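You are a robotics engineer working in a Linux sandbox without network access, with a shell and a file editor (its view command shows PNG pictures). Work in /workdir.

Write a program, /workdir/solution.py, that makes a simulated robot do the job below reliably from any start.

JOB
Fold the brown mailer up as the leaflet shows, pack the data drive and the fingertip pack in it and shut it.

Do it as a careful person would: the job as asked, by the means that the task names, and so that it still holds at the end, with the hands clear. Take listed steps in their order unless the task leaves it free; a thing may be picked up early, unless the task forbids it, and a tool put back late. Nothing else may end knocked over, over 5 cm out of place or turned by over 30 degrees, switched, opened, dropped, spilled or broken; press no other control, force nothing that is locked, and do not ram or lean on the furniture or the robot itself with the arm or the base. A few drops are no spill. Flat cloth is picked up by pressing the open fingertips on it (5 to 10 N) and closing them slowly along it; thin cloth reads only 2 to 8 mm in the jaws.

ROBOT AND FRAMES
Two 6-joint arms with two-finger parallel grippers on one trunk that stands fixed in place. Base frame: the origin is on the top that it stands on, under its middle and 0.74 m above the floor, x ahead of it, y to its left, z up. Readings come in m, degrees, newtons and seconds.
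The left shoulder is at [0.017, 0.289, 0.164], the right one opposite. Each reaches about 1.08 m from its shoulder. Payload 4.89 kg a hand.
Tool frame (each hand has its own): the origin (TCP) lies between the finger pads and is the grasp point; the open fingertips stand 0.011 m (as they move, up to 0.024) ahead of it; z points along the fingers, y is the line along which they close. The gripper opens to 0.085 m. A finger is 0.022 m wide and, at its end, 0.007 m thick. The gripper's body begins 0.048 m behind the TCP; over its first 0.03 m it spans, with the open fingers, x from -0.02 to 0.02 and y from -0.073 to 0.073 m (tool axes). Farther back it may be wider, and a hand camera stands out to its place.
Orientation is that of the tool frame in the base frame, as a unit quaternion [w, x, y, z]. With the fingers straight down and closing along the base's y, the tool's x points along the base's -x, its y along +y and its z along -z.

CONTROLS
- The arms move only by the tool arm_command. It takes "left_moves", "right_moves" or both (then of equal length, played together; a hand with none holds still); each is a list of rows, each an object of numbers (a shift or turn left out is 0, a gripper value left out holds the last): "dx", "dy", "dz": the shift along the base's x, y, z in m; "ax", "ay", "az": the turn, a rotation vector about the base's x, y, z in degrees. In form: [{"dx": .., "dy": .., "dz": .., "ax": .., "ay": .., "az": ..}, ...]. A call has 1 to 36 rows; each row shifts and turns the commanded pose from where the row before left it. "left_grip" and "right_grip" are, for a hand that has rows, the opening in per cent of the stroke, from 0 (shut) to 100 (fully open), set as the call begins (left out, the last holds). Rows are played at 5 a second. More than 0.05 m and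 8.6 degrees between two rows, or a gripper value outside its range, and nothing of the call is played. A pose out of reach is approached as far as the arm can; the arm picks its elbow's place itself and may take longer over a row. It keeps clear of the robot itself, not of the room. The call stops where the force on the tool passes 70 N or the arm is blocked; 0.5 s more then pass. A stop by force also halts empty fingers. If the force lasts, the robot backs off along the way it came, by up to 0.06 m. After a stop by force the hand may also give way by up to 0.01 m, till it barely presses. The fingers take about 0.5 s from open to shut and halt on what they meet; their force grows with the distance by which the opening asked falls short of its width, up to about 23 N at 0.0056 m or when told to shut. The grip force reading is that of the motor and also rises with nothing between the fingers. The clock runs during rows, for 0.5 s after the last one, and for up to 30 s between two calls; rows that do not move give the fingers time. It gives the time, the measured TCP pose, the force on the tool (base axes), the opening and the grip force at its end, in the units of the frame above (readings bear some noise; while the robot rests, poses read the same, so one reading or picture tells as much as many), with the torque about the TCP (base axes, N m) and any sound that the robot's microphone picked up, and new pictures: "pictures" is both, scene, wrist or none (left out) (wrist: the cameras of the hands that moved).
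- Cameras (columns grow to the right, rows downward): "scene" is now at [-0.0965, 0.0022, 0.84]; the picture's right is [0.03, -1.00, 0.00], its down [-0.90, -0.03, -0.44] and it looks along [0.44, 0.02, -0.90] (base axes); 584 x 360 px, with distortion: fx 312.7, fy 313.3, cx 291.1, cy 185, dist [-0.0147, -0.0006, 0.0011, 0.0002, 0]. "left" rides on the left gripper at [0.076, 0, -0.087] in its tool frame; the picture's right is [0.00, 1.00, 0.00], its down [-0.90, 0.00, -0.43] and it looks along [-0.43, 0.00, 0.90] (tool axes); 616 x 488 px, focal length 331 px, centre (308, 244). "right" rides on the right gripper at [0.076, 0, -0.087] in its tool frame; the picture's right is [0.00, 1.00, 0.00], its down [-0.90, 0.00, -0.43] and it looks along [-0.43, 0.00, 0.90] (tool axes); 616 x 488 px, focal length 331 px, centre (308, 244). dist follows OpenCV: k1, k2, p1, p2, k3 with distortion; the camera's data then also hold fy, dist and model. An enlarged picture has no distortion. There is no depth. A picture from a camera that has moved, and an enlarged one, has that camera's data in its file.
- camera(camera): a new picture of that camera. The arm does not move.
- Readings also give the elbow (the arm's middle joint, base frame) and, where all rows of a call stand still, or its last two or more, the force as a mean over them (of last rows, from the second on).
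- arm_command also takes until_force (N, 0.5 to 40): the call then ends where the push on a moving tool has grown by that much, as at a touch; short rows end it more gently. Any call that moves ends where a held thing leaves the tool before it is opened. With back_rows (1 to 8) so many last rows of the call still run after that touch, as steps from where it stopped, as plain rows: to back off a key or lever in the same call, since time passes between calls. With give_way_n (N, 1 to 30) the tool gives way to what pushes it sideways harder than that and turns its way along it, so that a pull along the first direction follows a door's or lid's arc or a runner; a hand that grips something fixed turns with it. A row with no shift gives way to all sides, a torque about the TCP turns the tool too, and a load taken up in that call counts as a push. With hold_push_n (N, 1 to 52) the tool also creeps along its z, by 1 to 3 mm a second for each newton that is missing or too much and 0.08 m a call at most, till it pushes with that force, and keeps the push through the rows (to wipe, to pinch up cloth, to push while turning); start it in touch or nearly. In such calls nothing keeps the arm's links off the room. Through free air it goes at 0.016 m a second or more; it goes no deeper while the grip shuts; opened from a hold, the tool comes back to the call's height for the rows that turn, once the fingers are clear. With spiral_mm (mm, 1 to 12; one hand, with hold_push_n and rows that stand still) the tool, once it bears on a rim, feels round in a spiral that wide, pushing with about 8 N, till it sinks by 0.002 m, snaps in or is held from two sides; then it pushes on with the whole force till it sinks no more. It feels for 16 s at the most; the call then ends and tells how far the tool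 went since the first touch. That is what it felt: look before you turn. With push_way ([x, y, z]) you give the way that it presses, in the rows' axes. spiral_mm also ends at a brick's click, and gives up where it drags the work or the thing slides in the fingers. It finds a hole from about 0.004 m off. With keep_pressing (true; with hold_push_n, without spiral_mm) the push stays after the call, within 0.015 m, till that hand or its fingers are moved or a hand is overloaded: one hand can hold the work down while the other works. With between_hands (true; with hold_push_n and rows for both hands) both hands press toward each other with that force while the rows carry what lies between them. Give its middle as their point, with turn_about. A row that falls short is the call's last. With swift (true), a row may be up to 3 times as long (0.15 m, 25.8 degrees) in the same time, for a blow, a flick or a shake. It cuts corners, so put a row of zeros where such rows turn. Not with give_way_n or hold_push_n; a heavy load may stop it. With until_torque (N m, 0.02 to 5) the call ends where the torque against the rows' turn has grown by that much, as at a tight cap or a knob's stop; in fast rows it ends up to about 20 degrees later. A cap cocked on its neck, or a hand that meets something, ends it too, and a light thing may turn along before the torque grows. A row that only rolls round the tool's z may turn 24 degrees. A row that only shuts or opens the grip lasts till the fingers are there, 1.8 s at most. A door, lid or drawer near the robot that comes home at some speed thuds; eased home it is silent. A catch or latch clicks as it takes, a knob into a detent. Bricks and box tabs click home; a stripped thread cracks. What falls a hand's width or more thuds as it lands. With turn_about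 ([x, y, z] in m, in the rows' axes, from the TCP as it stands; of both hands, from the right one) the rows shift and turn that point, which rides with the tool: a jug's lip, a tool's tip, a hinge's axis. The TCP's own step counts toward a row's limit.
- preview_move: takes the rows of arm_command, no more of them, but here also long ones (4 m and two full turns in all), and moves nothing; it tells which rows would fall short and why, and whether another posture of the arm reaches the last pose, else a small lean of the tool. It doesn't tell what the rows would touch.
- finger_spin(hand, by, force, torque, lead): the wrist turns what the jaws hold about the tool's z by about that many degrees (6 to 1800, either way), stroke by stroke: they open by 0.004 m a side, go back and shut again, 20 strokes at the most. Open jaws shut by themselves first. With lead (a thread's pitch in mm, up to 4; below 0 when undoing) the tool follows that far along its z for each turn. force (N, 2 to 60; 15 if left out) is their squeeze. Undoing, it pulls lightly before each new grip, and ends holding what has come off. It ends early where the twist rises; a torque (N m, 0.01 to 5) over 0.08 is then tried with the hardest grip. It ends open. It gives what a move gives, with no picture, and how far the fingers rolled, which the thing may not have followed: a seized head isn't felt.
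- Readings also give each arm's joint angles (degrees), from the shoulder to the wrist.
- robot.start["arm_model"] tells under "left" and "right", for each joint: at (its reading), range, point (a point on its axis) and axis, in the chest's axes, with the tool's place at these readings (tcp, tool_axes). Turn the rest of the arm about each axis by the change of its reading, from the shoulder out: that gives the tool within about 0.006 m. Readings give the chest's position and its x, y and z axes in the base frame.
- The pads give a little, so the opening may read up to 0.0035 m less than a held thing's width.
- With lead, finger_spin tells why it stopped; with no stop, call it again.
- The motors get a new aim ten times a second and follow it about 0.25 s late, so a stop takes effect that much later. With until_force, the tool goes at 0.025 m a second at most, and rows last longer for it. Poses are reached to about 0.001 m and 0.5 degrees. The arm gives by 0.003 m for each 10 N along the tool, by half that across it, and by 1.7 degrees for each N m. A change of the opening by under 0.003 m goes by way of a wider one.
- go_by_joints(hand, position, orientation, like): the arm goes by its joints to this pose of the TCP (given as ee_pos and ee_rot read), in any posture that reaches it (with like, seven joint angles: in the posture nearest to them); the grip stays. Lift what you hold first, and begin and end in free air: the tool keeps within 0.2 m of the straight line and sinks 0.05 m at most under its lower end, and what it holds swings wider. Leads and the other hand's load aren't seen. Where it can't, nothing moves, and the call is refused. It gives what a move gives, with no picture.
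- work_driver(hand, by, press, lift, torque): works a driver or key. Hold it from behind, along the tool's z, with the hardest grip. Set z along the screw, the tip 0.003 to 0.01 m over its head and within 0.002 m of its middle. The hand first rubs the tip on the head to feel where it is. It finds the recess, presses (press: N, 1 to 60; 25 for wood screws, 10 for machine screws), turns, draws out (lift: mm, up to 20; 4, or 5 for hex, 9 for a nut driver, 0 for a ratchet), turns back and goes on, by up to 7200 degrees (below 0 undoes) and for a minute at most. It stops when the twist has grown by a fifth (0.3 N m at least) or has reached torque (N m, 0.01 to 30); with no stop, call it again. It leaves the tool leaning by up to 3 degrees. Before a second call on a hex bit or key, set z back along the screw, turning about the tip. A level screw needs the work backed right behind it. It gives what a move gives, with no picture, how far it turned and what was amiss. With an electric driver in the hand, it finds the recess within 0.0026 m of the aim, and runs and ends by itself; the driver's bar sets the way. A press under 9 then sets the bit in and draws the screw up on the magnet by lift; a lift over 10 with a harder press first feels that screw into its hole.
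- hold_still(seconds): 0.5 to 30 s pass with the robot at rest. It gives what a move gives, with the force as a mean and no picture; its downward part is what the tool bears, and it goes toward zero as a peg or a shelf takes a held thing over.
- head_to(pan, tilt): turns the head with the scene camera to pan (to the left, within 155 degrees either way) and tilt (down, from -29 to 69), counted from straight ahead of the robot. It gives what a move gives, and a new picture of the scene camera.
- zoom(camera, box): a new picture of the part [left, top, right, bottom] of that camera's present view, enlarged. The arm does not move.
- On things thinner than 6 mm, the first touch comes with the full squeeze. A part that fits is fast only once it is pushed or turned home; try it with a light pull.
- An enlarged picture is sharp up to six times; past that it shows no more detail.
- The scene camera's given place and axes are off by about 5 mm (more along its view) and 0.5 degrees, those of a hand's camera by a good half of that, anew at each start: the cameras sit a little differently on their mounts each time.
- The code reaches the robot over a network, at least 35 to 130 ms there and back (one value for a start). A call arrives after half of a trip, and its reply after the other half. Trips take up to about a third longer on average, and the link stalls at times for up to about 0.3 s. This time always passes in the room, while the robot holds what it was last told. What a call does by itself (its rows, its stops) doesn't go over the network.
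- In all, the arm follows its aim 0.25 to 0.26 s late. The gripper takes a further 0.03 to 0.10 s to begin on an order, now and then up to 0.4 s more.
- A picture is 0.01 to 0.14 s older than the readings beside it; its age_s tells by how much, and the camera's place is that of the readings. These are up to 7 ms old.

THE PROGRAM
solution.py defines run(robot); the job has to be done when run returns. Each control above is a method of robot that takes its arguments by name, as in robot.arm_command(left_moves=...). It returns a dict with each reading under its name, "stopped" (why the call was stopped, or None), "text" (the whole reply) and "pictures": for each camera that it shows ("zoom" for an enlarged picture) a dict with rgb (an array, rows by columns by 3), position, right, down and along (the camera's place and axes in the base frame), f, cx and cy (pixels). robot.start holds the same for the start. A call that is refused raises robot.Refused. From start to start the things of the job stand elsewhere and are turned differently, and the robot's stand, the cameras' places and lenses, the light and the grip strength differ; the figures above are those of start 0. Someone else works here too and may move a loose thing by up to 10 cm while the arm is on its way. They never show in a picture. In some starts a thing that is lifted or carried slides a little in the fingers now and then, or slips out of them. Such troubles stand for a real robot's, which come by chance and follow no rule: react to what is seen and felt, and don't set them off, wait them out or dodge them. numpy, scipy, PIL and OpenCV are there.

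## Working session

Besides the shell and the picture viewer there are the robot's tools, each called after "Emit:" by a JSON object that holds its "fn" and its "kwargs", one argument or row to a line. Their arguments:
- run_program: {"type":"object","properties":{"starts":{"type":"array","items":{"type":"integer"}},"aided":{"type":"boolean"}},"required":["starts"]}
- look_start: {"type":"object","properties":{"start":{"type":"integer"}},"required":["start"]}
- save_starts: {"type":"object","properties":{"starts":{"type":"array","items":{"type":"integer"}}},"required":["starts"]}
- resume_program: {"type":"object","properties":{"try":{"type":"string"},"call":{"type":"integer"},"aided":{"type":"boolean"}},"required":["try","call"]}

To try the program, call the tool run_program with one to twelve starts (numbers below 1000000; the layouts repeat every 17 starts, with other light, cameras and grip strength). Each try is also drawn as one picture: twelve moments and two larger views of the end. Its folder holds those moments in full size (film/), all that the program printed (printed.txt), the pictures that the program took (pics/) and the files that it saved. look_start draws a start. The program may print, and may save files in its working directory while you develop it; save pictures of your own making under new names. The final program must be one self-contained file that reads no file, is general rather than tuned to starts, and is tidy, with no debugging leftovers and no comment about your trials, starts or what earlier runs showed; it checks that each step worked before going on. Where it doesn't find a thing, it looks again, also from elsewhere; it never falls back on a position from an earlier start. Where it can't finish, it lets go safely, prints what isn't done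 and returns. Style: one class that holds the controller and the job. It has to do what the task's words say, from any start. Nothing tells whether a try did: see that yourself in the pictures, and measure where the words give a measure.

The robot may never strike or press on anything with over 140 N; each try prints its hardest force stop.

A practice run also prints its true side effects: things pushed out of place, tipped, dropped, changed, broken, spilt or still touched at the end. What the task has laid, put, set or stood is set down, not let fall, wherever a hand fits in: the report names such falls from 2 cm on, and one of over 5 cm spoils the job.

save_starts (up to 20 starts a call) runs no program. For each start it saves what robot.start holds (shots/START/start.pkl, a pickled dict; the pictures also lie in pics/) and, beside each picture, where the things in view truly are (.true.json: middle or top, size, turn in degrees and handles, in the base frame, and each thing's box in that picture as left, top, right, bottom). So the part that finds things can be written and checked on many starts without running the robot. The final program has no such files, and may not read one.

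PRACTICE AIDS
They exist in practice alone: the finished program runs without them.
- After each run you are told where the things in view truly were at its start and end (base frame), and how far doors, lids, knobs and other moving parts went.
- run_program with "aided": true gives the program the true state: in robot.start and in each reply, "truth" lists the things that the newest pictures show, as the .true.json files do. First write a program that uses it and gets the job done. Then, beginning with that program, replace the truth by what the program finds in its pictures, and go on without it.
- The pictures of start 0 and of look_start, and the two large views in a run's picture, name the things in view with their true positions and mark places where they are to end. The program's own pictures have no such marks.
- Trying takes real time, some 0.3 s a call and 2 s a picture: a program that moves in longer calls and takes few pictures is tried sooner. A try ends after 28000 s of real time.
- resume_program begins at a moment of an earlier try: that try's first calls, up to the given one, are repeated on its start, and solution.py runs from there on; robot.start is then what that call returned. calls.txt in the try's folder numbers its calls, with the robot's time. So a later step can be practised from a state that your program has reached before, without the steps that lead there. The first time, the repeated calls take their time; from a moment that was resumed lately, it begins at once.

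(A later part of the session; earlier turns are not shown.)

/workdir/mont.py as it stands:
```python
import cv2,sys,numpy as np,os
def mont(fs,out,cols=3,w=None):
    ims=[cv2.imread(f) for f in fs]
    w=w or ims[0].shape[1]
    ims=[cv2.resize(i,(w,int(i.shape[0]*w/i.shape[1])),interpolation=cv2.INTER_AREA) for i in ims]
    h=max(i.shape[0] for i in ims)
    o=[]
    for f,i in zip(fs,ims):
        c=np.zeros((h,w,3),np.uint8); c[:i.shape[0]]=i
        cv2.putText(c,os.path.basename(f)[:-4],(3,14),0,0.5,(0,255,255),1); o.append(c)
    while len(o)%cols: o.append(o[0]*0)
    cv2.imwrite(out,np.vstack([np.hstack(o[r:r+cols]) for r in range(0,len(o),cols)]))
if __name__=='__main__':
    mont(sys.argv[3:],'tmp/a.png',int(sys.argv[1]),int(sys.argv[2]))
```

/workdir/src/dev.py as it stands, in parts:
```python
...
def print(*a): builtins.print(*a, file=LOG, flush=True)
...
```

```bash
cd /workdir; for s in 134 51 132 125 122 113; do echo == $s; grep -E " P |tuck_in|shut_lid|crease_tuck|While|Not done|The mailer is" runs/049_start$s/log.txt | grep -v "left the tool" | sed -E 's/ FW8. BW9. W\+9. W-9.//; s/\. / /g; s/\.\]/]/g; s/ +/ /g' | cut -c1-150; done
```

```text
== 134
While packing the data drive: the data drive caught on something on its way down
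While packing the data drive: the data drive is not in the jaws
While packing the data drive: the data drive caught on something on its way down
#403 878s L shut_lid:1575 [363 -3 1] moved [4 1 0] err [-0 -2 -0] q0.95 tuck58 lid2 BW91
#407 885s L tuck_in:1609 [363 -3 1] moved [ 0 0 -0] err [-0 -2 -0] q0.96 
#410 895s P push_on:1602 off [0 1 0] lid26 tuck105 [ 0 -0 -1] [ 1 -0 4]
#416 906s P push_on:1602 off [ 4 1 -1] lid44 tuck114 [-2 -1 2] [3 0 4]
#418 908s P push_on:1602 off [ 7 1 -1] lid57 tuck118 [-2 -1 1] [4 0 5]
While shutting the lid: injected
#427 919s L shut_lid:1569 [380 -3 1] moved [20 -1 0] err [-1 -1 -0] q0.81 tuck69 lid31
#431 931s L tuck_in:1609 [380 -3 1] moved [-0 0 0] err [-1 -1 0] q0.85 
#434 943s P push_on:1602 off [-15 2 -0] lid38 tuck84 [0 0 0] [ 0 1 -0]
#440 953s P push_on:1602 off [-2 2 1] lid54 tuck104 [ 3 -0 3] [-4 -0 3]
#442 957s P push_on:1602 off [1 2 1] lid70 tuck109 [ 4 -1 4] [-4 -0 1]
While shutting the lid: injected
#451 968s L shut_lid:1569 [398 -2 3] moved [21 1 2] err [-0 -1 -0] q0.86 lid38 lid->37 tuck->71
#455 999s L tuck_in:1609 [397 -2 3] moved [-0 0 0] err [-1 -1 -0] q0.94 
#462 1012s P push_on:1602 off [3 1 0] lid53 tuck112 [3 1 3] [-4 -1 -0]
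#464 1016s P push_on:1602 off [3 1 1] lid76 tuck114 [5 1 1] [-4 -1 1]
#466 1019s P tuck_in:1622 off [7 1 1] lid78 tuck98 [0 0 0] [-1 1 -0]
#471 1027s P shut_lid:1583 off [7 1 1] lid89 tuck90 [ 0 -0 1] [-1 -0 0]
#479 1047s L shut_lid:1590 [402 -2 4] moved [ 7 -0 1] err [ 0 -1 -0] q0.88 lid89 tuck90
The mailer is folded, packed and shut.
== 51
While closing the second side wall: stopped in row 15 (right hand): the force on the tool passed its limit at 80 N (the readings are from after the st
#374 849s L shut_lid:1575 [357 1 -0] moved [ 3 0 -0] err [ 0 1 -0] q0.98 tuck58 BW91
#378 856s L tuck_in:1609 [357 1 -0] moved [-0 0 -0] err [ 0 1 -0] q0.96 
#381 865s P push_on:1602 off [-0 -1 0] lid26 tuck103 [0 0 0] [1 0 5]
#387 875s P push_on:1602 off [ 3 -1 -1] lid44 tuck112 [-3 1 1] [3 0 6]
#389 878s P push_on:1602 off [ 5 -1 -1] lid58 tuck118 [-3 0 1] [ 3 -0 2]
While shutting the lid: injected
#398 888s L shut_lid:1569 [374 2 -1] moved [21 1 -1] err [ 1 1 -0] q0.84 tuck69 lid31
#402 903s L tuck_in:1609 [374 2 -2] moved [ 0 0 -0] err [ 1 1 -1] q0.92 
#405 909s P push_on:1602 off [-14 -1 -0] lid39 tuck85 [ 1 -0 2] [-0 0 -0]
#411 919s P push_on:1602 off [-2 -1 1] lid53 tuck103 [2 1 2] [-3 -0 2]
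#413 923s P push_on:1602 off [ 1 -1 1] lid75 tuck112 [ 4 -0 2] [-3 -1 2]
While shutting the lid: injected
#422 934s L shut_lid:1569 [379 2 0] moved [8 0 2] err [1 1 0] q0.92 lid73 tuck100/113
#426 946s P shut_lid:1583 off [-1 -1 -0] lid90 tuck89 [-0 -0 2] [-0 0 -0]
#434 965s L shut_lid:1590 [378 2 0] moved [-0 -0 0] err [0 1 0] q0.90 lid90 tuck89
The mailer is folded, packed and shut.
== 132
#286 628s L shut_lid:1575 [306 -2 0] moved [ 6 -1 0] err [-1 -1 0] q0.92 tuck59 lid2 BW91
#290 635s L tuck_in:1609 [306 -2 0] moved [-0 0 -0] err [-1 -1 0] q0.93 
#293 645s P push_on:1602 off [ 1 1 -0] lid25 tuck104 [-0 -1 -0] [ 0 -1 5]
While shutting the lid: injected
#299 651s L shut_lid:1569 [306 -2 0] moved [-0 -0 0] err [-1 -1 0] q0.94 lid7
#306 662s L tuck_in:1609 [306 -2 0] moved [ 0 0 -0] err [-1 -1 0] q0.94 
#309 670s P push_on:1602 off [ 1 1 -0] lid27 tuck101 [ 1 0 -0] [ 2 -1 4]
#315 680s P push_on:1602 off [ 3 1 -1] lid44 tuck112 [-2 -0 0] [2 0 3]
While shutting the lid: injected
#324 691s L shut_lid:1569 [326 -3 0] moved [20 -1 -0] err [-0 -1 0] q0.95 lid22
#328 697s L tuck_in:1609 [326 -3 -0] moved [ 0 0 -0] err [ 0 -1 -0] q0.95 
#331 705s P push_on:1602 off [-13 2 0] lid35 tuck88 [-1 -0 -1] [1 1 2]
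#337 715s P push_on:1602 off [-0 1 -1] lid47 tuck106 [-3 1 2] [2 0 3]
#339 717s P push_on:1602 off [ 2 1 -2] lid58 tuck113 [-4 0 1] [ 3 -0 3]
While shutting the lid: injected
#348 728s L shut_lid:1569 [331 -4 -0] moved [ 8 -1 -0] err [ 0 -1 -0] q0.95 lid32
#352 735s L tuck_in:1609 [331 -4 -0] moved [ 0 0 -0] err [ 0 -1 -0] q0.94 
#359 749s P push_on:1602 off [ 3 1 -1] lid50 tuck109 [-2 1 -0] [4 0 3]
#361 753s P push_on:1602 off [ 3 1 -1] lid69 tuck113 [-3 0 -0] [5 1 5]
While shutting the lid: injected
#370 764s L shut_lid:1569 [338 -4 -1] moved [10 -1 -0] err [ 1 -1 0] q0.82 lid40 lid->39 tuck->68
#374 798s L tuck_in:1609 [338 -4 -1] moved [0 0 0] err [ 1 -1 0] q0.86 
#381 816s P push_on:1602 off [ 1 0 -1] lid52 tuck108 [-3 0 1] [4 0 2]
#383 820s P push_on:1602 off [ 1 0 -1] lid73 tuck111 [-4 0 1] [5 0 2]
#385 822s P tuck_in:1622 off [ 8 0 -2] lid77 tuck99 [0 1 0] [ 0 -1 1]
#390 830s P shut_lid:1583 off [ 8 0 -2] lid89 tuck91 [0 0 0] [ 0 -0 2]
#398 850s L shut_lid:1590 [341 -5 -3] moved [ 7 -1 -2] err [-1 -1 -0] q0.91 lid89 tuck91
The mailer is folded, packed and shut.
== 125
#291 650s L shut_lid:1575 [317 2 1] moved [1 0 0] err [ 0 -0 0] q0.95 tuck57 BW91
#295 656s L tuck_in:1609 [317 2 1] moved [-0 0 -0] err [0 0 0] q0.96 
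#298 667s P push_on:1602 off [-0 1 -0] lid25 tuck96 [-1 1 -0] [ 1 -1 4]
While shutting the lid: injected
#304 673s L shut_lid:1569 [317 3 1] moved [-1 1 0] err [1 0 0] q0.95 tuck60 lid9
#311 683s L tuck_in:1609 [316 3 1] moved [-0 0 -0] err [0 0 0] q0.97 
#314 693s P push_on:1602 off [-1 1 -0] lid34 tuck102 [ 1 0 -0] [ 1 -0 5]
#320 703s P push_on:1602 off [-0 1 -0] lid52 tuck101 [-4 0 0] [ 4 -1 4]
While shutting the lid: injected
#329 713s L shut_lid:1569 [311 7 -3] moved [-6 4 -4] err [-0 0 -0] q0.94 lid29
#333 720s L tuck_in:1609 [311 7 -3] moved [-0 0 -0] err [-0 0 -0] q0.96 
#336 726s P push_on:1602 off [-20 1 0] lid40 tuck75 [ 0 0 -1] [ 0 -0 2]
#342 736s P push_on:1602 off [-5 -1 0] lid53 tuck93 [-4 1 3] [ 3 -1 4]
#344 738s P push_on:1602 off [ 3 -2 0] lid65 tuck111 [-4 1 3] [ 5 -0 3]
While shutting the lid: injected
#353 749s L shut_lid:1569 [298 7 -3] moved [-4 -1 -0] err [0 0 1] q0.98 tuck64 lid36
#357 757s L tuck_in:1609 [298 7 -3] moved [-0 -0 -0] err [0 0 1] q0.98 
#364 771s P push_on:1602 off [ 1 -0 -1] lid54 tuck102 [-2 -0 1] [ 3 -2 3]
#366 775s P push_on:1602 off [ 3 0 -2] lid75 tuck111 [-3 1 0] [ 4 -0 2]
While shutting the lid: injected
#375 786s L shut_lid:1569 [286 9 -5] moved [-5 1 -2] err [0 0 1] q0.98 tuck101/112 lid73
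#379 798s P shut_lid:1583 off [-0 -0 -1] lid91 tuck89 [0 1 1] [-1 -1 1]
#387 818s L shut_lid:1590 [286 9 -5] moved [ 0 -0 0] err [ 0 -0 1] q0.93 lid91 tuck89
The mailer is folded, packed and shut.
== 122
#289 631s L shut_lid:1575 [250 -6 -0] moved [ 0 -3 -0] err [-1 -1 -0] q0.96 tuck59 BW91
#293 637s L tuck_in:1609 [250 -5 -0] moved [-0 0 0] err [-1 -0 -0] q0.97 
#296 647s P push_on:1602 off [1 0 0] lid24 tuck95 [-0 0 -1] [0 2 4]
While shutting the lid: injected
#302 653s L shut_lid:1569 [250 -5 -0] moved [ 0 -0 0] err [-1 -0 -0] q0.94 lid8
#309 663s L tuck_in:1609 [250 -5 0] moved [-0 0 0] err [-1 -0 0] q0.95 
#312 672s P push_on:1602 off [ 0 1 -0] lid26 tuck103 [1 0 4] [ 0 1 -1]
#318 682s P push_on:1602 off [4 0 1] lid44 tuck114 [4 1 6] [-2 -1 1]
While shutting the lid: injected
#327 694s L shut_lid:1569 [267 -7 5] moved [18 -2 5] err [-2 -0 -0] q0.97 tuck65 lid22
#331 702s L tuck_in:1609 [267 -7 5] moved [-0 0 0] err [-2 -0 -0] q0.97 
#334 708s P push_on:1602 off [-14 -1 1] lid38 tuck87 [0 1 2] [ 0 0 -0]
#337 714s f tuck_in:1615 r[-2 -5 26] g86 
#338 715s f tuck_in:1616 r[-11 -2 19] g85 
#340 718s P push_on:1602 off [-5 1 1] lid54 tuck98 [ 3 -1 3] [-5 0 5]
#342 721s P push_on:1602 off [-2 1 1] lid66 tuck109 [5 0 3] [-5 -1 6]
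While shutting the lid: injected
#351 732s L shut_lid:1569 [269 -5 7] moved [5 2 2] err [-1 -0 -0] q0.97 lid34
#355 739s L tuck_in:1609 [269 -5 7] moved [-0 -0 0] err [-1 -0 -0] q0.98 
#362 754s P push_on:1602 off [3 1 1] lid52 tuck112 [ 5 -0 3] [-2 -0 0]
#364 758s P push_on:1602 off [2 1 1] lid70 tuck110 [3 1 3] [-4 -1 1]
While shutting the lid: injected
#373 768s L shut_lid:1569 [279 -1 7] moved [12 4 0] err [-1 -0 -0] q0.95 lid39 lid->38 tuck->69
#377 786s L tuck_in:1609 [279 -2 7] moved [ 0 -0 -0] err [-1 -1 -0] q0.96 
#384 800s P push_on:1602 off [1 1 1] lid54 tuck109 [4 0 3] [-3 0 1]
#386 804s P push_on:1602 off [-1 1 1] lid76 tuck109 [ 5 -1 1] [-4 -2 1]
#388 807s P tuck_in:1622 off [7 3 2] lid79 tuck98 [-1 0 1] [-0 1 2]
#393 815s P shut_lid:1583 off [7 3 2] lid91 tuck89 [1 0 2] [ 0 -0 -1]
#401 835s L shut_lid:1590 [283 0 9] moved [6 2 2] err [-1 -1 -0] q0.93 tuck89 lid91
The mailer is folded, packed and shut.
== 113
#319 690s L shut_lid:1575 [257 3 0] moved [ 1 1 -0] err [-2 -0 0] q0.94 tuck58 BW91
#323 696s L tuck_in:1609 [257 3 0] moved [0 0 0] err [-2 0 0] q0.95 
#326 706s P push_on:1602 off [ 1 1 -0] lid24 tuck96 [ 0 -0 0] [1 0 4]
While shutting the lid: injected
#332 712s L shut_lid:1569 [257 4 0] moved [-1 1 0] err [-1 0 0] q0.96 tuck60 lid8
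#339 723s L tuck_in:1609 [257 4 1] moved [0 0 0] err [-1 0 1] q0.96 
#342 732s P push_on:1602 off [ 0 -0 -1] lid26 tuck100 [2 1 5] [0 0 0]
#348 742s P push_on:1602 off [3 1 0] lid44 tuck108 [5 1 6] [-3 -2 0]
While shutting the lid: injected
#357 754s L shut_lid:1569 [270 -0 7] moved [13 -4 6] err [-1 -0 -0] q0.96 lid22
#361 760s L tuck_in:1609 [270 -1 7] moved [ 0 -0 0] err [-1 -1 0] q0.98 
#364 767s P push_on:1602 off [-16 -1 -0] lid40 tuck78 [0 0 2] [ 1 -0 1]
#370 776s P push_on:1602 off [-3 -0 1] lid52 tuck98 [4 2 3] [-3 -1 3]
#372 779s P push_on:1602 off [ 1 -0 1] lid65 tuck112 [ 4 -0 3] [-4 -1 2]
While shutting the lid: injected
#381 789s L shut_lid:1569 [272 0 9] moved [6 1 2] err [-1 -1 -0] q0.97 lid33
#385 796s L tuck_in:1609 [272 0 9] moved [ 0 0 -0] err [-1 -1 -0] q0.98 
#392 811s P push_on:1602 off [2 1 0] lid53 tuck108 [4 0 2] [-2 -0 0]
#394 815s P push_on:1602 off [1 1 1] lid75 tuck112 [5 2 1] [-4 -1 0]
While shutting the lid: injected
#403 825s L shut_lid:1569 [273 1 11] moved [5 2 2] err [-2 -1 -0] q0.93 tuck100/112 lid74
#407 837s P shut_lid:1583 off [2 1 0] lid90 tuck90 [1 0 1] [-1 0 0]
#415 856s L shut_lid:1590 [274 2 11] moved [ 0 0 -0] err [-1 -0 -0] q0.96 tuck90 lid90
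The mailer is folded, packed and shut.
```

```bash
cd /workdir; sed -n 1,200p runs/049_start51/log.txt | sed -E 's/\. / /g; s/\.\]/]/g; s/ +/ /g' | cut -c1-230 | sed -n 1,62p
```

```text
#9 9s I survey:1047 data True true [ 298 -397 86] err [0 0 1] tilt 0 z 0.008
#9 9s I survey:1047 fing True true [193 295 -58] err [-0 1 -0] tilt 0 z 0.01
#10 21s survey [309 -42 25] err [-0.2, 0.7, 0.5] edge 439.0
#13 21s L fold_end_walls:1330 [309 -42 25] moved [ 0 0 -0] err [0 1 0] q0.96 
#13 21s turn -1 [376 30 90] 42 []
#17 29s L turn_blank:1309 [309 -43 25] moved [-0 -0 -0] err [0 0 0] q0.90 
#30 52s L fold_end_walls:1337 [374 30 89] moved [-2 0 -1] err [-0 1 -0] q0.97 
#35 61s L fold_end_walls:1356 [374 30 89] moved [ 1 -0 -0] err [ 0 1 -0] q0.97 
#44 94s grip 29.7
#47 106s f overfold_back_wall:1376 l[10 -5 5] g3 r[-18 7 18] g0 
#54 125s L fold_end_walls:1367 [361 39 86] moved [-5 9 -4] err [1 2 0] q0.93 be--14 FW75 BW85
#57 129s L hold_front_wall:1390 [360 39 86] moved [-0 0 -0] err [0 2 0] q0.92 
#61 137s L hold_front_wall:1394 [361 41 87] moved [1 2 0] err [ 0 1 -0] q0.90 FW89 BW82 be+-14
#63 141s L close_side:1498 [355 -0 50] moved [-1 -0 0] err [0 1 0] q0.88 
#80 186s L close_side:1503 [356 0 50] moved [ 1 0 -0] err [ 1 1 -0] q0.88 fe-90 be-82/89 BW75
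#100 240s f squeeze_side:1460 stopped in row 4 (right hand): the held thing left the tool
#106 249s squeeze calls 8
#109 252s L side_locked:1487 [355 -1 50] moved [-0 -1 0] err [ 0 1 -0] q0.94 T-79/88 I-100/92 O-90 be-90 BW86
#111 256s f seat_tabs:1476 r[-6 1 22] g0 heard: click, click
#115 259s L side_locked:1487 [356 -1 50] moved [1 0 0] err [-0 1 0] q0.94 T-95/88
#124 279s L close_side:1494 [355 -28 -0] moved [-1 2 -0] err [ 0 2 -0] q0.91 I-85/92
#127 284s L hold_front_wall:1390 [355 -28 -0] moved [-0 0 0] err [ 0 2 -0] q0.93 
#131 291s L hold_front_wall:1394 [355 -28 -0] moved [-0 -0 0] err [-0 2 -0] q0.91 
#133 296s L close_side:1498 [356 -1 -50] moved [-0 -1 0] err [-0 0 0] q0.89 
#150 342s L close_side:1503 [356 -1 -50] moved [ 0 -1 -0] err [ 1 -0 -0] q0.92 fe+87 be+88
#158 363s f roll_side:1448 l[-1 15 8] g78 r[ 3 -15 -7] g3 
#160 371s f roll_side:1454 l[-1 14 11] g80 r[ -1 -14 -5] g3 
#162 372s L side_locked:1487 [349 -8 -50] moved [-7 -6 0] err [2 1 0] q0.96 I+2/68 T+44/33 O+69/57 O+->51 T+->32 I+->68
#182 425s L side_locked:1487 [348 -8 -50] moved [-1 -0 0] err [1 1 0] q0.88 I+1/30 T+49/20 O+52 W+9 O+->51 T+->20 I+->30
#183 433s f right_back_wall:1427 l[8 1 2] g27 r[-6 -7 8] g13 stopped in row 15 (right hand): the force on the tool passed its limit at 80 N (the readings are from after the stop)
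While closing the second side wall: stopped in row 15 (right hand): the force on the tool passed its limit at 80 N (the readings are from after the stop); the commanded pose is now the measured one
#192 448s L close_side:1494 [340 1 -51] moved [-8 9 -2] err [1 1 1] q0.91 I+-5 T+1 O+48 T-82 T+->0 I+->0
#195 462s L hold_front_wall:1390 [339 1 -51] moved [-1 -0 0] err [0 1 1] q0.97 I-97
#199 469s L hold_front_wall:1394 [339 0 -52] moved [ 0 -0 -0] err [0 0 0] q0.97 FW89
#201 471s L close_side:1498 [357 1 -50] moved [1 1 0] err [-0 1 0] q0.96 
#204 471s L close_side:1503 [357 0 -50] moved [-0 -0 0] err [-0 0 0] q0.93 
#220 512s f roll_side:1448 stopped in row 3 (left hand): the held thing left the tool
#222 515s f roll_side:1448 stopped in row 4 (left hand): the held thing left the tool
#225 519s f squeeze_side:1460 stopped in row 4 (left hand): the held thing left the tool
#231 528s squeeze calls 8
#234 530s L side_locked:1487 [355 0 -49] moved [-1 0 0] err [0 0 1] q0.85 T+80/88 fe+90 W+77 I+99/92 O+90
#235 535s f seat_tabs:1475 heard: click, click
#236 538s f seat_tabs:1476 l[-7 -2 24] g0 
#240 541s L side_locked:1487 [355 0 -49] moved [-0 -0 0] err [0 0 1] q0.86 W+73 T+92 I+87
#249 564s L square_up:1398 [345 0 -0] moved [ 1 0 -0] err [-0 1 1] q0.86 
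#249 564s transfer data -1 (30, 180, 0, 0) 180 [341 -35 -0]
#254 583s I close_on:1151 data True true [ 298 -397 86] err [ 2 3 -0] tilt 0 z 0.008
#261 597s f transfer:1181 heard: thud | stopped in row 21 (right hand): the held thing left the tool
While packing the data drive: stopped in row 21 (right hand): the held thing left the tool; the commanded pose is now the measured one
#269 607s L square_up:1398 [345 0 -0] moved [-0 0 -0] err [-0 1 1] q0.85 
#273 628s inside data None (array([ 295., -369., 8]), 172.0, 180)
#274 628s I find_item:1076 data True true [ 295 -369 172] err [2 4 0] tilt 180 z 0.008
#274 628s transfer data -1 (25, 0, 0, 0) 0 [341 -35 -0]
#278 634s I close_on:1151 data True true [ 295 -369 172] err [0 0 0] tilt 180 z 0.008
#286 650s f lower:1172 stopped in row 9 (right hand): touch
#292 661s inside data [ -4 -36] (array([340., -36., 11]), 180.0, 180)
#295 661s L square_up:1398 [345 0 -0] moved [ 0 0 -0] err [0 1 1] q0.85 
#295 661s transfer fing 1 (25, 180, 0, 0) 0 [341 35 -0]
#300 682s I close_on:1151 fing True true [193 295 -58] err [-0 -0 -0] tilt 0 z 0.01
#309 706s f lower:1172 stopped in row 9 (left hand): touch
#315 721s inside fing [-4 36] (array([342., 37., 13]), -1.0, 0)
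#318 721s L square_up:1398 [345 1 -0] moved [-0 0 0] err [-0 1 -0] q0.86 
```

```bash
cd /workdir; grep -n -A45 -m1 "transfer data" runs/049_start134/log.txt | sed -E 's/\. / /g; s/\.\]/]/g; s/ +/ /g' | cut -c1-230; echo;  grep -n -A14 -m1 "transfer data" runs/048_start134/log.txt | sed -E 's/\. / /g; s/\.\]/]/g; s/ +/ /g' | cut -c1-230
```

```text
34:#187 418s transfer data -1 (25, 180, 0, 0) 0 [339 -37 -0]
35-#192 431s I close_on:1151 data True true [ 227 -351 53] err [3 3 0] tilt 0 z 0.008
36-#201 452s f lower:1172 stopped in row 3 (right hand): touch
37-#204 465s f lower:1172 stopped in row 2 (right hand): touch
38-While packing the data drive: the data drive caught on something on its way down
39-#213 481s L square_up:1398 [335 35 -1] moved [-8 37 -1] err [-0 -1 0] q0.94 
40-#216 487s L hold_front_wall:1390 [334 36 -0] moved [-0 1 0] err [-1 -0 1] q0.91 
41-#220 494s L hold_front_wall:1394 [334 36 -0] moved [-0 -0 0] err [-1 -0 1] q0.91 
42-#227 502s L square_up:1406 [343 0 -0] moved [ 0 0 -0] err [-1 -1 -0] q0.93 
43-#231 516s inside data None (array([ 228., -350., 8]), 53.0, 0)
44-#232 516s I find_item:1076 data False true [ 228 -350 53] err [2 2 0] tilt 0 z 0.008
45-#235 521s I find_item:1086 data True true [ 228 -350 53] err [-1 -2 0] tilt 0 z 0.008
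46-#236 527s transfer data -1 (25, 0, 0, 0) 0 [339 -35 -0]
47-#240 532s I close_on:1151 data True true [ 228 -350 53] err [ 0 -2 0] tilt 0 z 0.008
48-While packing the data drive: the data drive is not in the jaws
49-#253 550s L square_up:1398 [343 0 -0] moved [ 0 0 -0] err [-1 -1 -0] q0.93 
50-#257 563s inside data None (array([ 267., -269., 8]), 53.0, 0)
51-#258 563s I find_item:1076 data True true [ 267 -269 53] err [-1 -1 0] tilt 0 z 0.008
52-#258 563s transfer data -1 (25, 180, 0, 0) 0 [339 -35 -0]
53-#263 574s I close_on:1151 data True true [ 267 -269 53] err [1 1 0] tilt 0 z 0.008
54-#272 596s f lower:1172 stopped in row 3 (right hand): touch
55-#275 610s f lower:1172 stopped in row 2 (right hand): touch
56-While packing the data drive: the data drive caught on something on its way down
57-#284 626s L square_up:1398 [326 56 2] moved [-17 55 2] err [-1 -0 -0] q0.94 
58-#287 637s L hold_front_wall:1390 [326 56 2] moved [-0 0 0] err [-1 -0 -0] q0.91 
59-#291 645s L hold_front_wall:1394 [327 56 2] moved [ 1 -0 -0] err [-1 -0 -0] q0.93 
60-#298 654s L square_up:1406 [342 -2 0] moved [-1 -2 0] err [-0 -1 0] q0.92 
61-#302 668s inside data None (array([ 268., -269., 8]), 53.0, 0)
62-#303 668s I find_item:1076 data True true [ 268 -269 53] err [-0 -1 0] tilt 0 z 0.008
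63-#303 668s transfer data -1 (25, 0, 0, 0) 0 [338 -37 0]
64-#307 674s I close_on:1151 data True true [ 268 -269 53] err [-1 -2 -1] tilt 0 z 0.008
65-#315 691s f lower:1172 stopped in row 9 (right hand): touch
66-#321 703s inside data [ 1 -39] (array([342., -40., 11]), 0.0, 0)
67-#324 703s L square_up:1398 [343 -5 -0] moved [ 1 -3 -0] err [-0 -1 -0] q0.92 
68-#324 703s transfer fing 1 (35, 180, -8, 0) 0 [339 30 -0]
69-#329 717s I close_on:1151 fing True true [200 316 -92] err [-0 -1 0] tilt 0 z 0.01
70-#344 757s inside fing [-8 33] (array([337., 29., 13]), 0.0, 0)
71-#347 757s L square_up:1398 [342 -5 0] moved [-1 0 1] err [-0 -2 0] q0.92 
72-#349 763s L hold_tuck:1527 [341 -4 0] moved [-0 1 0] err [-1 -1 0] q0.90 
73-#352 771s L hold_tuck:1529 [343 -4 1] moved [2 0 0] err [-1 -1 1] q0.93 lid4
74-#366 803s L fold_wing:1547 [349 -5 0] moved [ 6 -1 -0] err [ 0 -2 0] q0.93 W+92
75-#369 803s L square_up:1398 [349 -5 0] moved [ 0 -0 -0] err [ 0 -2 0] q0.94 
76-#371 811s L hold_tuck:1527 [348 -4 0] moved [-1 0 0] err [-1 -1 0] q0.93 lid1
77-#374 818s L hold_tuck:1529 [351 -4 0] moved [ 2 -0 -0] err [-1 -1 0] q0.94 lid4
78-#388 847s L fold_wing:1547 [358 -4 0] moved [7 0 0] err [ 0 -1 0] q0.96 W-94
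79-#391 847s L square_up:1398 [358 -4 0] moved [ 0 -0 -0] err [ 0 -1 0] q0.95 

34:#187 422s transfer data -1 (25, 180, 0, 0) 0 [338 -35 -0]
35-#192 435s I close_on:1150 data True true [ 227 -351 53] err [ 3 3 -0] tilt 0 z 0.008
36-#201 457s f lower:1171 stopped in row 3 (right hand): touch
37-#204 470s f lower:1171 stopped in row 2 (right hand): touch
38-While packing the data drive: the data drive caught on something on its way down
39-#213 486s L square_up:1397 [334 39 1] moved [-8 39 1] err [-0 -1 -0] q0.93 
40-#216 492s L hold_front_wall:1389 [333 40 1] moved [-0 1 0] err [-1 -0 -0] q0.91 
41-#220 500s L hold_front_wall:1393 [334 39 1] moved [ 0 -0 0] err [-0 -1 -0] q0.92 
42-#227 509s L square_up:1405 [343 0 0] moved [0 0 0] err [-1 -1 0] q0.92 
43-#231 522s inside data None (array([ 229., -352., 8]), 53.0, 0)
44-#232 522s I find_item:1075 data False true [ 229 -352 53] err [ 1 4 -0] tilt 0 z 0.008
45-#235 528s I find_item:1085 data True true [ 229 -352 53] err [-1 -1 0] tilt 0 z 0.008
46-#236 534s transfer data -1 (25, 0, 0, 0) 0 [339 -35 0]
47-#240 539s I close_on:1150 data True true [ 229 -352 53] err [ 0 -2 0] tilt 0 z 0.008
48-#248 556s f lower:1171 stopped in row 9 (right hand): touch
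```

```bash
cd /workdir; sed -n 150,186p runs/049_start51/calls.txt | cut -c1-200; ls runs/049_start51/pics | grep png | awk -F_ '$1>=145 && $1<=195' | tr '\n' ' '; ls runs/049_start51/film; sed -n '1425,1457p' runs/049_start51/solution.py
```

```text
150 342.0 s zoom
151 346.4 s arm_command
152 347.9 s arm_command
153 349.1 s arm_command
154 353.1 s arm_command
155 356.6 s hold_still
156 357.6 s arm_command
157 359.3 s arm_command
158 362.7 s arm_command
159 364.5 s arm_command
160 370.9 s arm_command
161 372.1 s arm_command
162 372.1 s zoom
163 383.3 s arm_command
164 385.3 s arm_command
165 386.2 s arm_command
166 387.2 s arm_command
167 389.8 s arm_command
168 392.3 s arm_command
169 393.5 s arm_command
170 401.2 s arm_command
171 403.2 s arm_command
172 404.8 s arm_command
173 405.9 s arm_command
174 409.9 s arm_command
175 413.4 s hold_still
176 414.4 s arm_command
177 416.2 s arm_command
178 420.1 s arm_command
179 422.4 s arm_command
180 423.8 s arm_command
181 424.9 s arm_command
182 425.0 s zoom
183 432.8 s arm_command
184 434.2 s arm_command
185 435.1 s arm_command
186 436.5 s arm_command
152_left.png 153_right.png 154_zoom.png 158_zoom.png 162_zoom.png 164_zoom.png 182_left.png 183_right.png 184_zoom.png 00_0s.png
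01_36s.png
02_88s.png
03_129s.png
04_186s.png
05_268s.png
06_433s.png
07_607s.png
08_762s.png
09_865s.png
10_919s.png
11_965s.png
            return touching((u, side * 122, 145 + up), (-1, 0, 0), leaning(side, 0, 10))

        self.swing_to(side, shifted(at(-110, 60), 0, side * 70, 0), gap=0)
        self.reach(side, at(-135, 40))
        self.reach(side, at(-130))
        self.reach(side, at(-56), step=12, rest=3)
        self.reach(side, at(-95), step=4)
        self.shift(side, 0, side * 80, 0)
        self.fold['wall', BACK] = 86

    def roll_side(self, side):
        """Raise the outer wall from below, then roll the inner wall over the ears between the closing fingers."""
        self.clicks = 0
        self.swing_to(side, (vec(30, side * 290, 60), from_side(side, 70)), gap=0)
        self.reach(side, (vec(30, side * 285, -50), from_side(side, 100)))
        self.reach(side, side_wall_push(side, 0, 25))
        self.sweep(side, lambda a: side_wall_push(side, a), 0, 90, 6, rest=1)
        self.wait(3)
        self.shift(side, 0, 0, 15, count=2, gap=50)
        first, inward = (50, 4) if self.fold.get(('inner', side)) else (80, 0)
        self.reach(side, shifted(side_roll(side, 0, first), 0, -side * inward, 0), count=5, gap=first, rest=1)
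        self.fold.update(side_angles(side, 90, 88, 92))
        for gap, start, end, bias in ((first, 0, 90, inward), (55, 90, 122, inward), (38, 122, 146, 0)):
            self.sweep(side, lambda bend: shifted(side_roll(side, bend, gap), 0, -side * bias, 0), start, end, 7,
                       gap=gap, rest=1)
            if self.opening(side) > gap + 5:
                break
        else:
            self.squeeze_side(side)
        self.grip(side, min(self.opening(side) + 28, 85))
        self.withdraw(side, 90)

    def squeeze_side(self, side):
```

```bash
cd /workdir; R=runs/049_start51; python mont.py 3 640 $R/pics/154_zoom.png $R/pics/158_zoom.png $R/pics/162_zoom.png $R/pics/164_zoom.png $R/pics/184_zoom.png $R/film/06_433s.png; ls $R/pics | grep png | awk -F_ '$1>=120 && $1<=215' | tr '\n' ' '; python tmp/rolls.py 049; cat tmp/rolls.py
```

```text
137_zoom.png 144_zoom.png 152_left.png 153_right.png 154_zoom.png 158_zoom.png 162_zoom.png 164_zoom.png 182_left.png 183_right.png 184_zoom.png 197_zoom.png 049:113 || - be87 fe88 BW75 T80/99 B86; F21@0 T94/-1 B86; || + be90 fe88 BW-1 T80/99 B-1; F24@0 T89/-1 B86;
049:122 || + be82 fe90 BW75 T79/100 B86; F19@0 T90/-1 B86; || - be89 fe89 BW-1 T79/100 B-1; F27@0 T95/-1 B86;
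049:125 || + be86 fe88 BW75 T80/100 B86; F25@0 T87/-1 B86; || - be88 fe90 BW-1 T80/99 B-1; F21@0 T86/-1 B86;
049:132 || + be85 fe89 BW75 T79/100 B86; F23@0 T87/-1 B86; || - be90 fe87 BW-1 T80/100 B-1; F24@0 T92/-1 B86;
049:134 || - be83 fe87 BW74 T79/100 B86; F24@0 T94/-1 B86; || + be88 fe90 BW-1 T80/99 B-1; F21@0 T93/-1 B86;
049:51 || - be82 fe90 BW75 T79/100 B86; F23@0 T95/-1 B86; || + be88 fe87 BW-1 F17@3 T44/2X B-1; T49/1X B-1; || + be88 fe86 BW86 T80/99 B-1; F25@0 T92/87 B86;
import glob,pickle,sys,re
import numpy as np
SHORT = {'front wall': 'FW', 'back wall': 'BW'}
for n,s in (('right','+'),('left','-')):
    SHORT.update({n+' front ear':'fe'+s,n+' back ear':'be'+s,n+' outer wall':'O'+s,n+' wall top':'T'+s,n+' inner wall':'I'+s})
for run in sorted(sum((glob.glob(f'runs/{p}*') for p in sys.argv[1:]),[])):
    try: logs=pickle.load(open(run+'/looks.pkl','rb'))
    except Exception: continue
    txt=open(run+'/log.txt').read().split('\n'); side=None; out=[]; last=0
    first=[int(re.search(r'turn \(?(-?1)',l).group(1)) for l in txt if ' turn ' in l][-1]; side=first; cur={}
    for L in logs:
        if L['kind']!='look': continue
        T={SHORT[n]:t['now'] for n,t in L['truth'].items() if n in SHORT}; cur.update(T); w=L['where']
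        if w.startswith('close_side') and L['doubts'] and any(k[0]=='ear' for k in L['doubts'][0][0]):
            side=list(L['doubts'][0][0])[0][2]; s='+-'[side<0]; out.append(f"|| {s} be{T.get('be'+s,-1):.0f} fe{T.get('fe'+s,-1):.0f} BW{T.get('BW',-1):.0f}")
        if w.startswith('side_locked'):
            s='+-'[side<0]; F=[re.findall(r'[lr]\[([^\]]*)\] g(\d+)',l)[-1] for l in txt if l.startswith('#') and last<int(l.split()[0][1:])<=L['call'] and ' f ' in l and '] g' in l and ('roll_side' in l or 'seat' in l)]
            f=max(((round(np.linalg.norm([float(x) for x in a.split()])),int(g)) for a,g in F),default='')
            out.append(f"{f and 'F%d@%d '%f}T{T.get('T'+s,-1):.0f}/{T.get('I'+s,-1):.0f}"+('' if T.get('O'+s,90)>80 else 'X')+f" B{T.get('BW',-1):.0f};")
        last=L['call']
    print(run[5:].replace('_start',':'),*out[:14])
```

View /workdir/tmp/a.png

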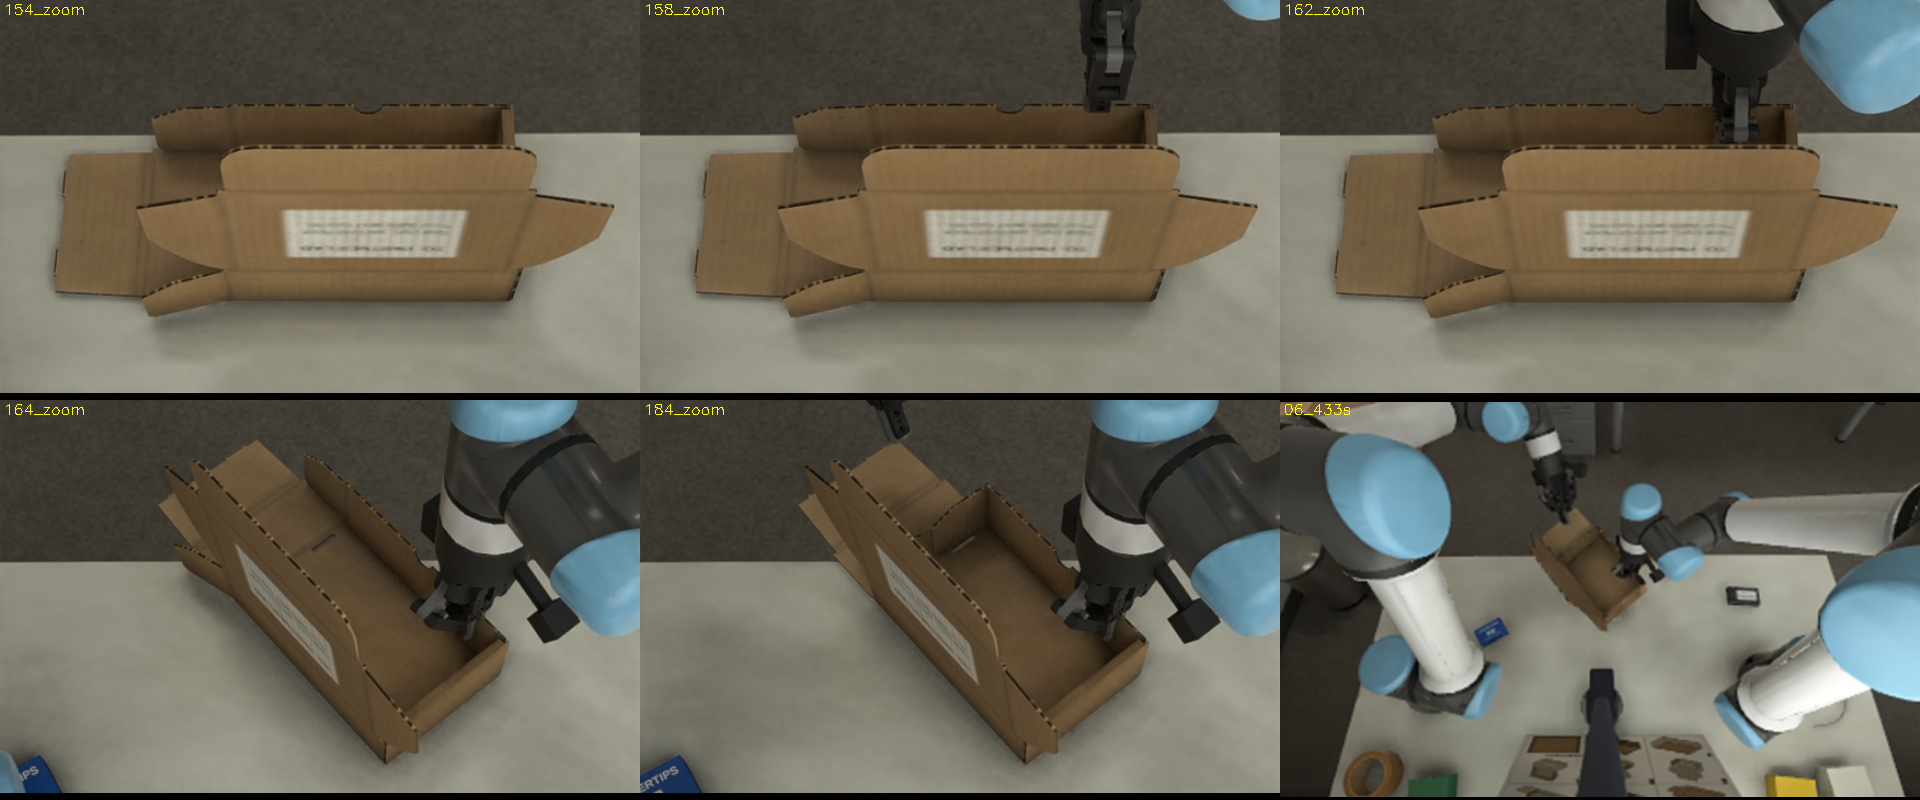

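```bash
cd /workdir; R=runs/049_start51; ls $R/pics | grep png | awk -F_ '$1>=185 && $1<=260' | tr '\n' ' '; python - <<'EOF'
import cv2
a=cv2.imread('/workdir/runs/049_start51/film/06_433s.png'); print(a.shape)
h,w=a.shape[:2]; c=a[0:int(h*.65),int(w*.2):int(w*.7)]; cv2.imwrite('/workdir/tmp/c.png',cv2.resize(c,None,fx=2,fy=2))
EOF
python mont.py 2 900 $(ls $R/pics/*zoom.png | awk -F'[/_]' '$5>=190 && $5<=240' | head -3) tmp/c.png
```

```text
197_zoom.png 219_zoom.png 228_left.png 229_right.png 230_zoom.png 234_zoom.png 238_zoom.png 240_zoom.png 241_left.png 242_right.png 243_zoom.png (400, 640, 3)
```

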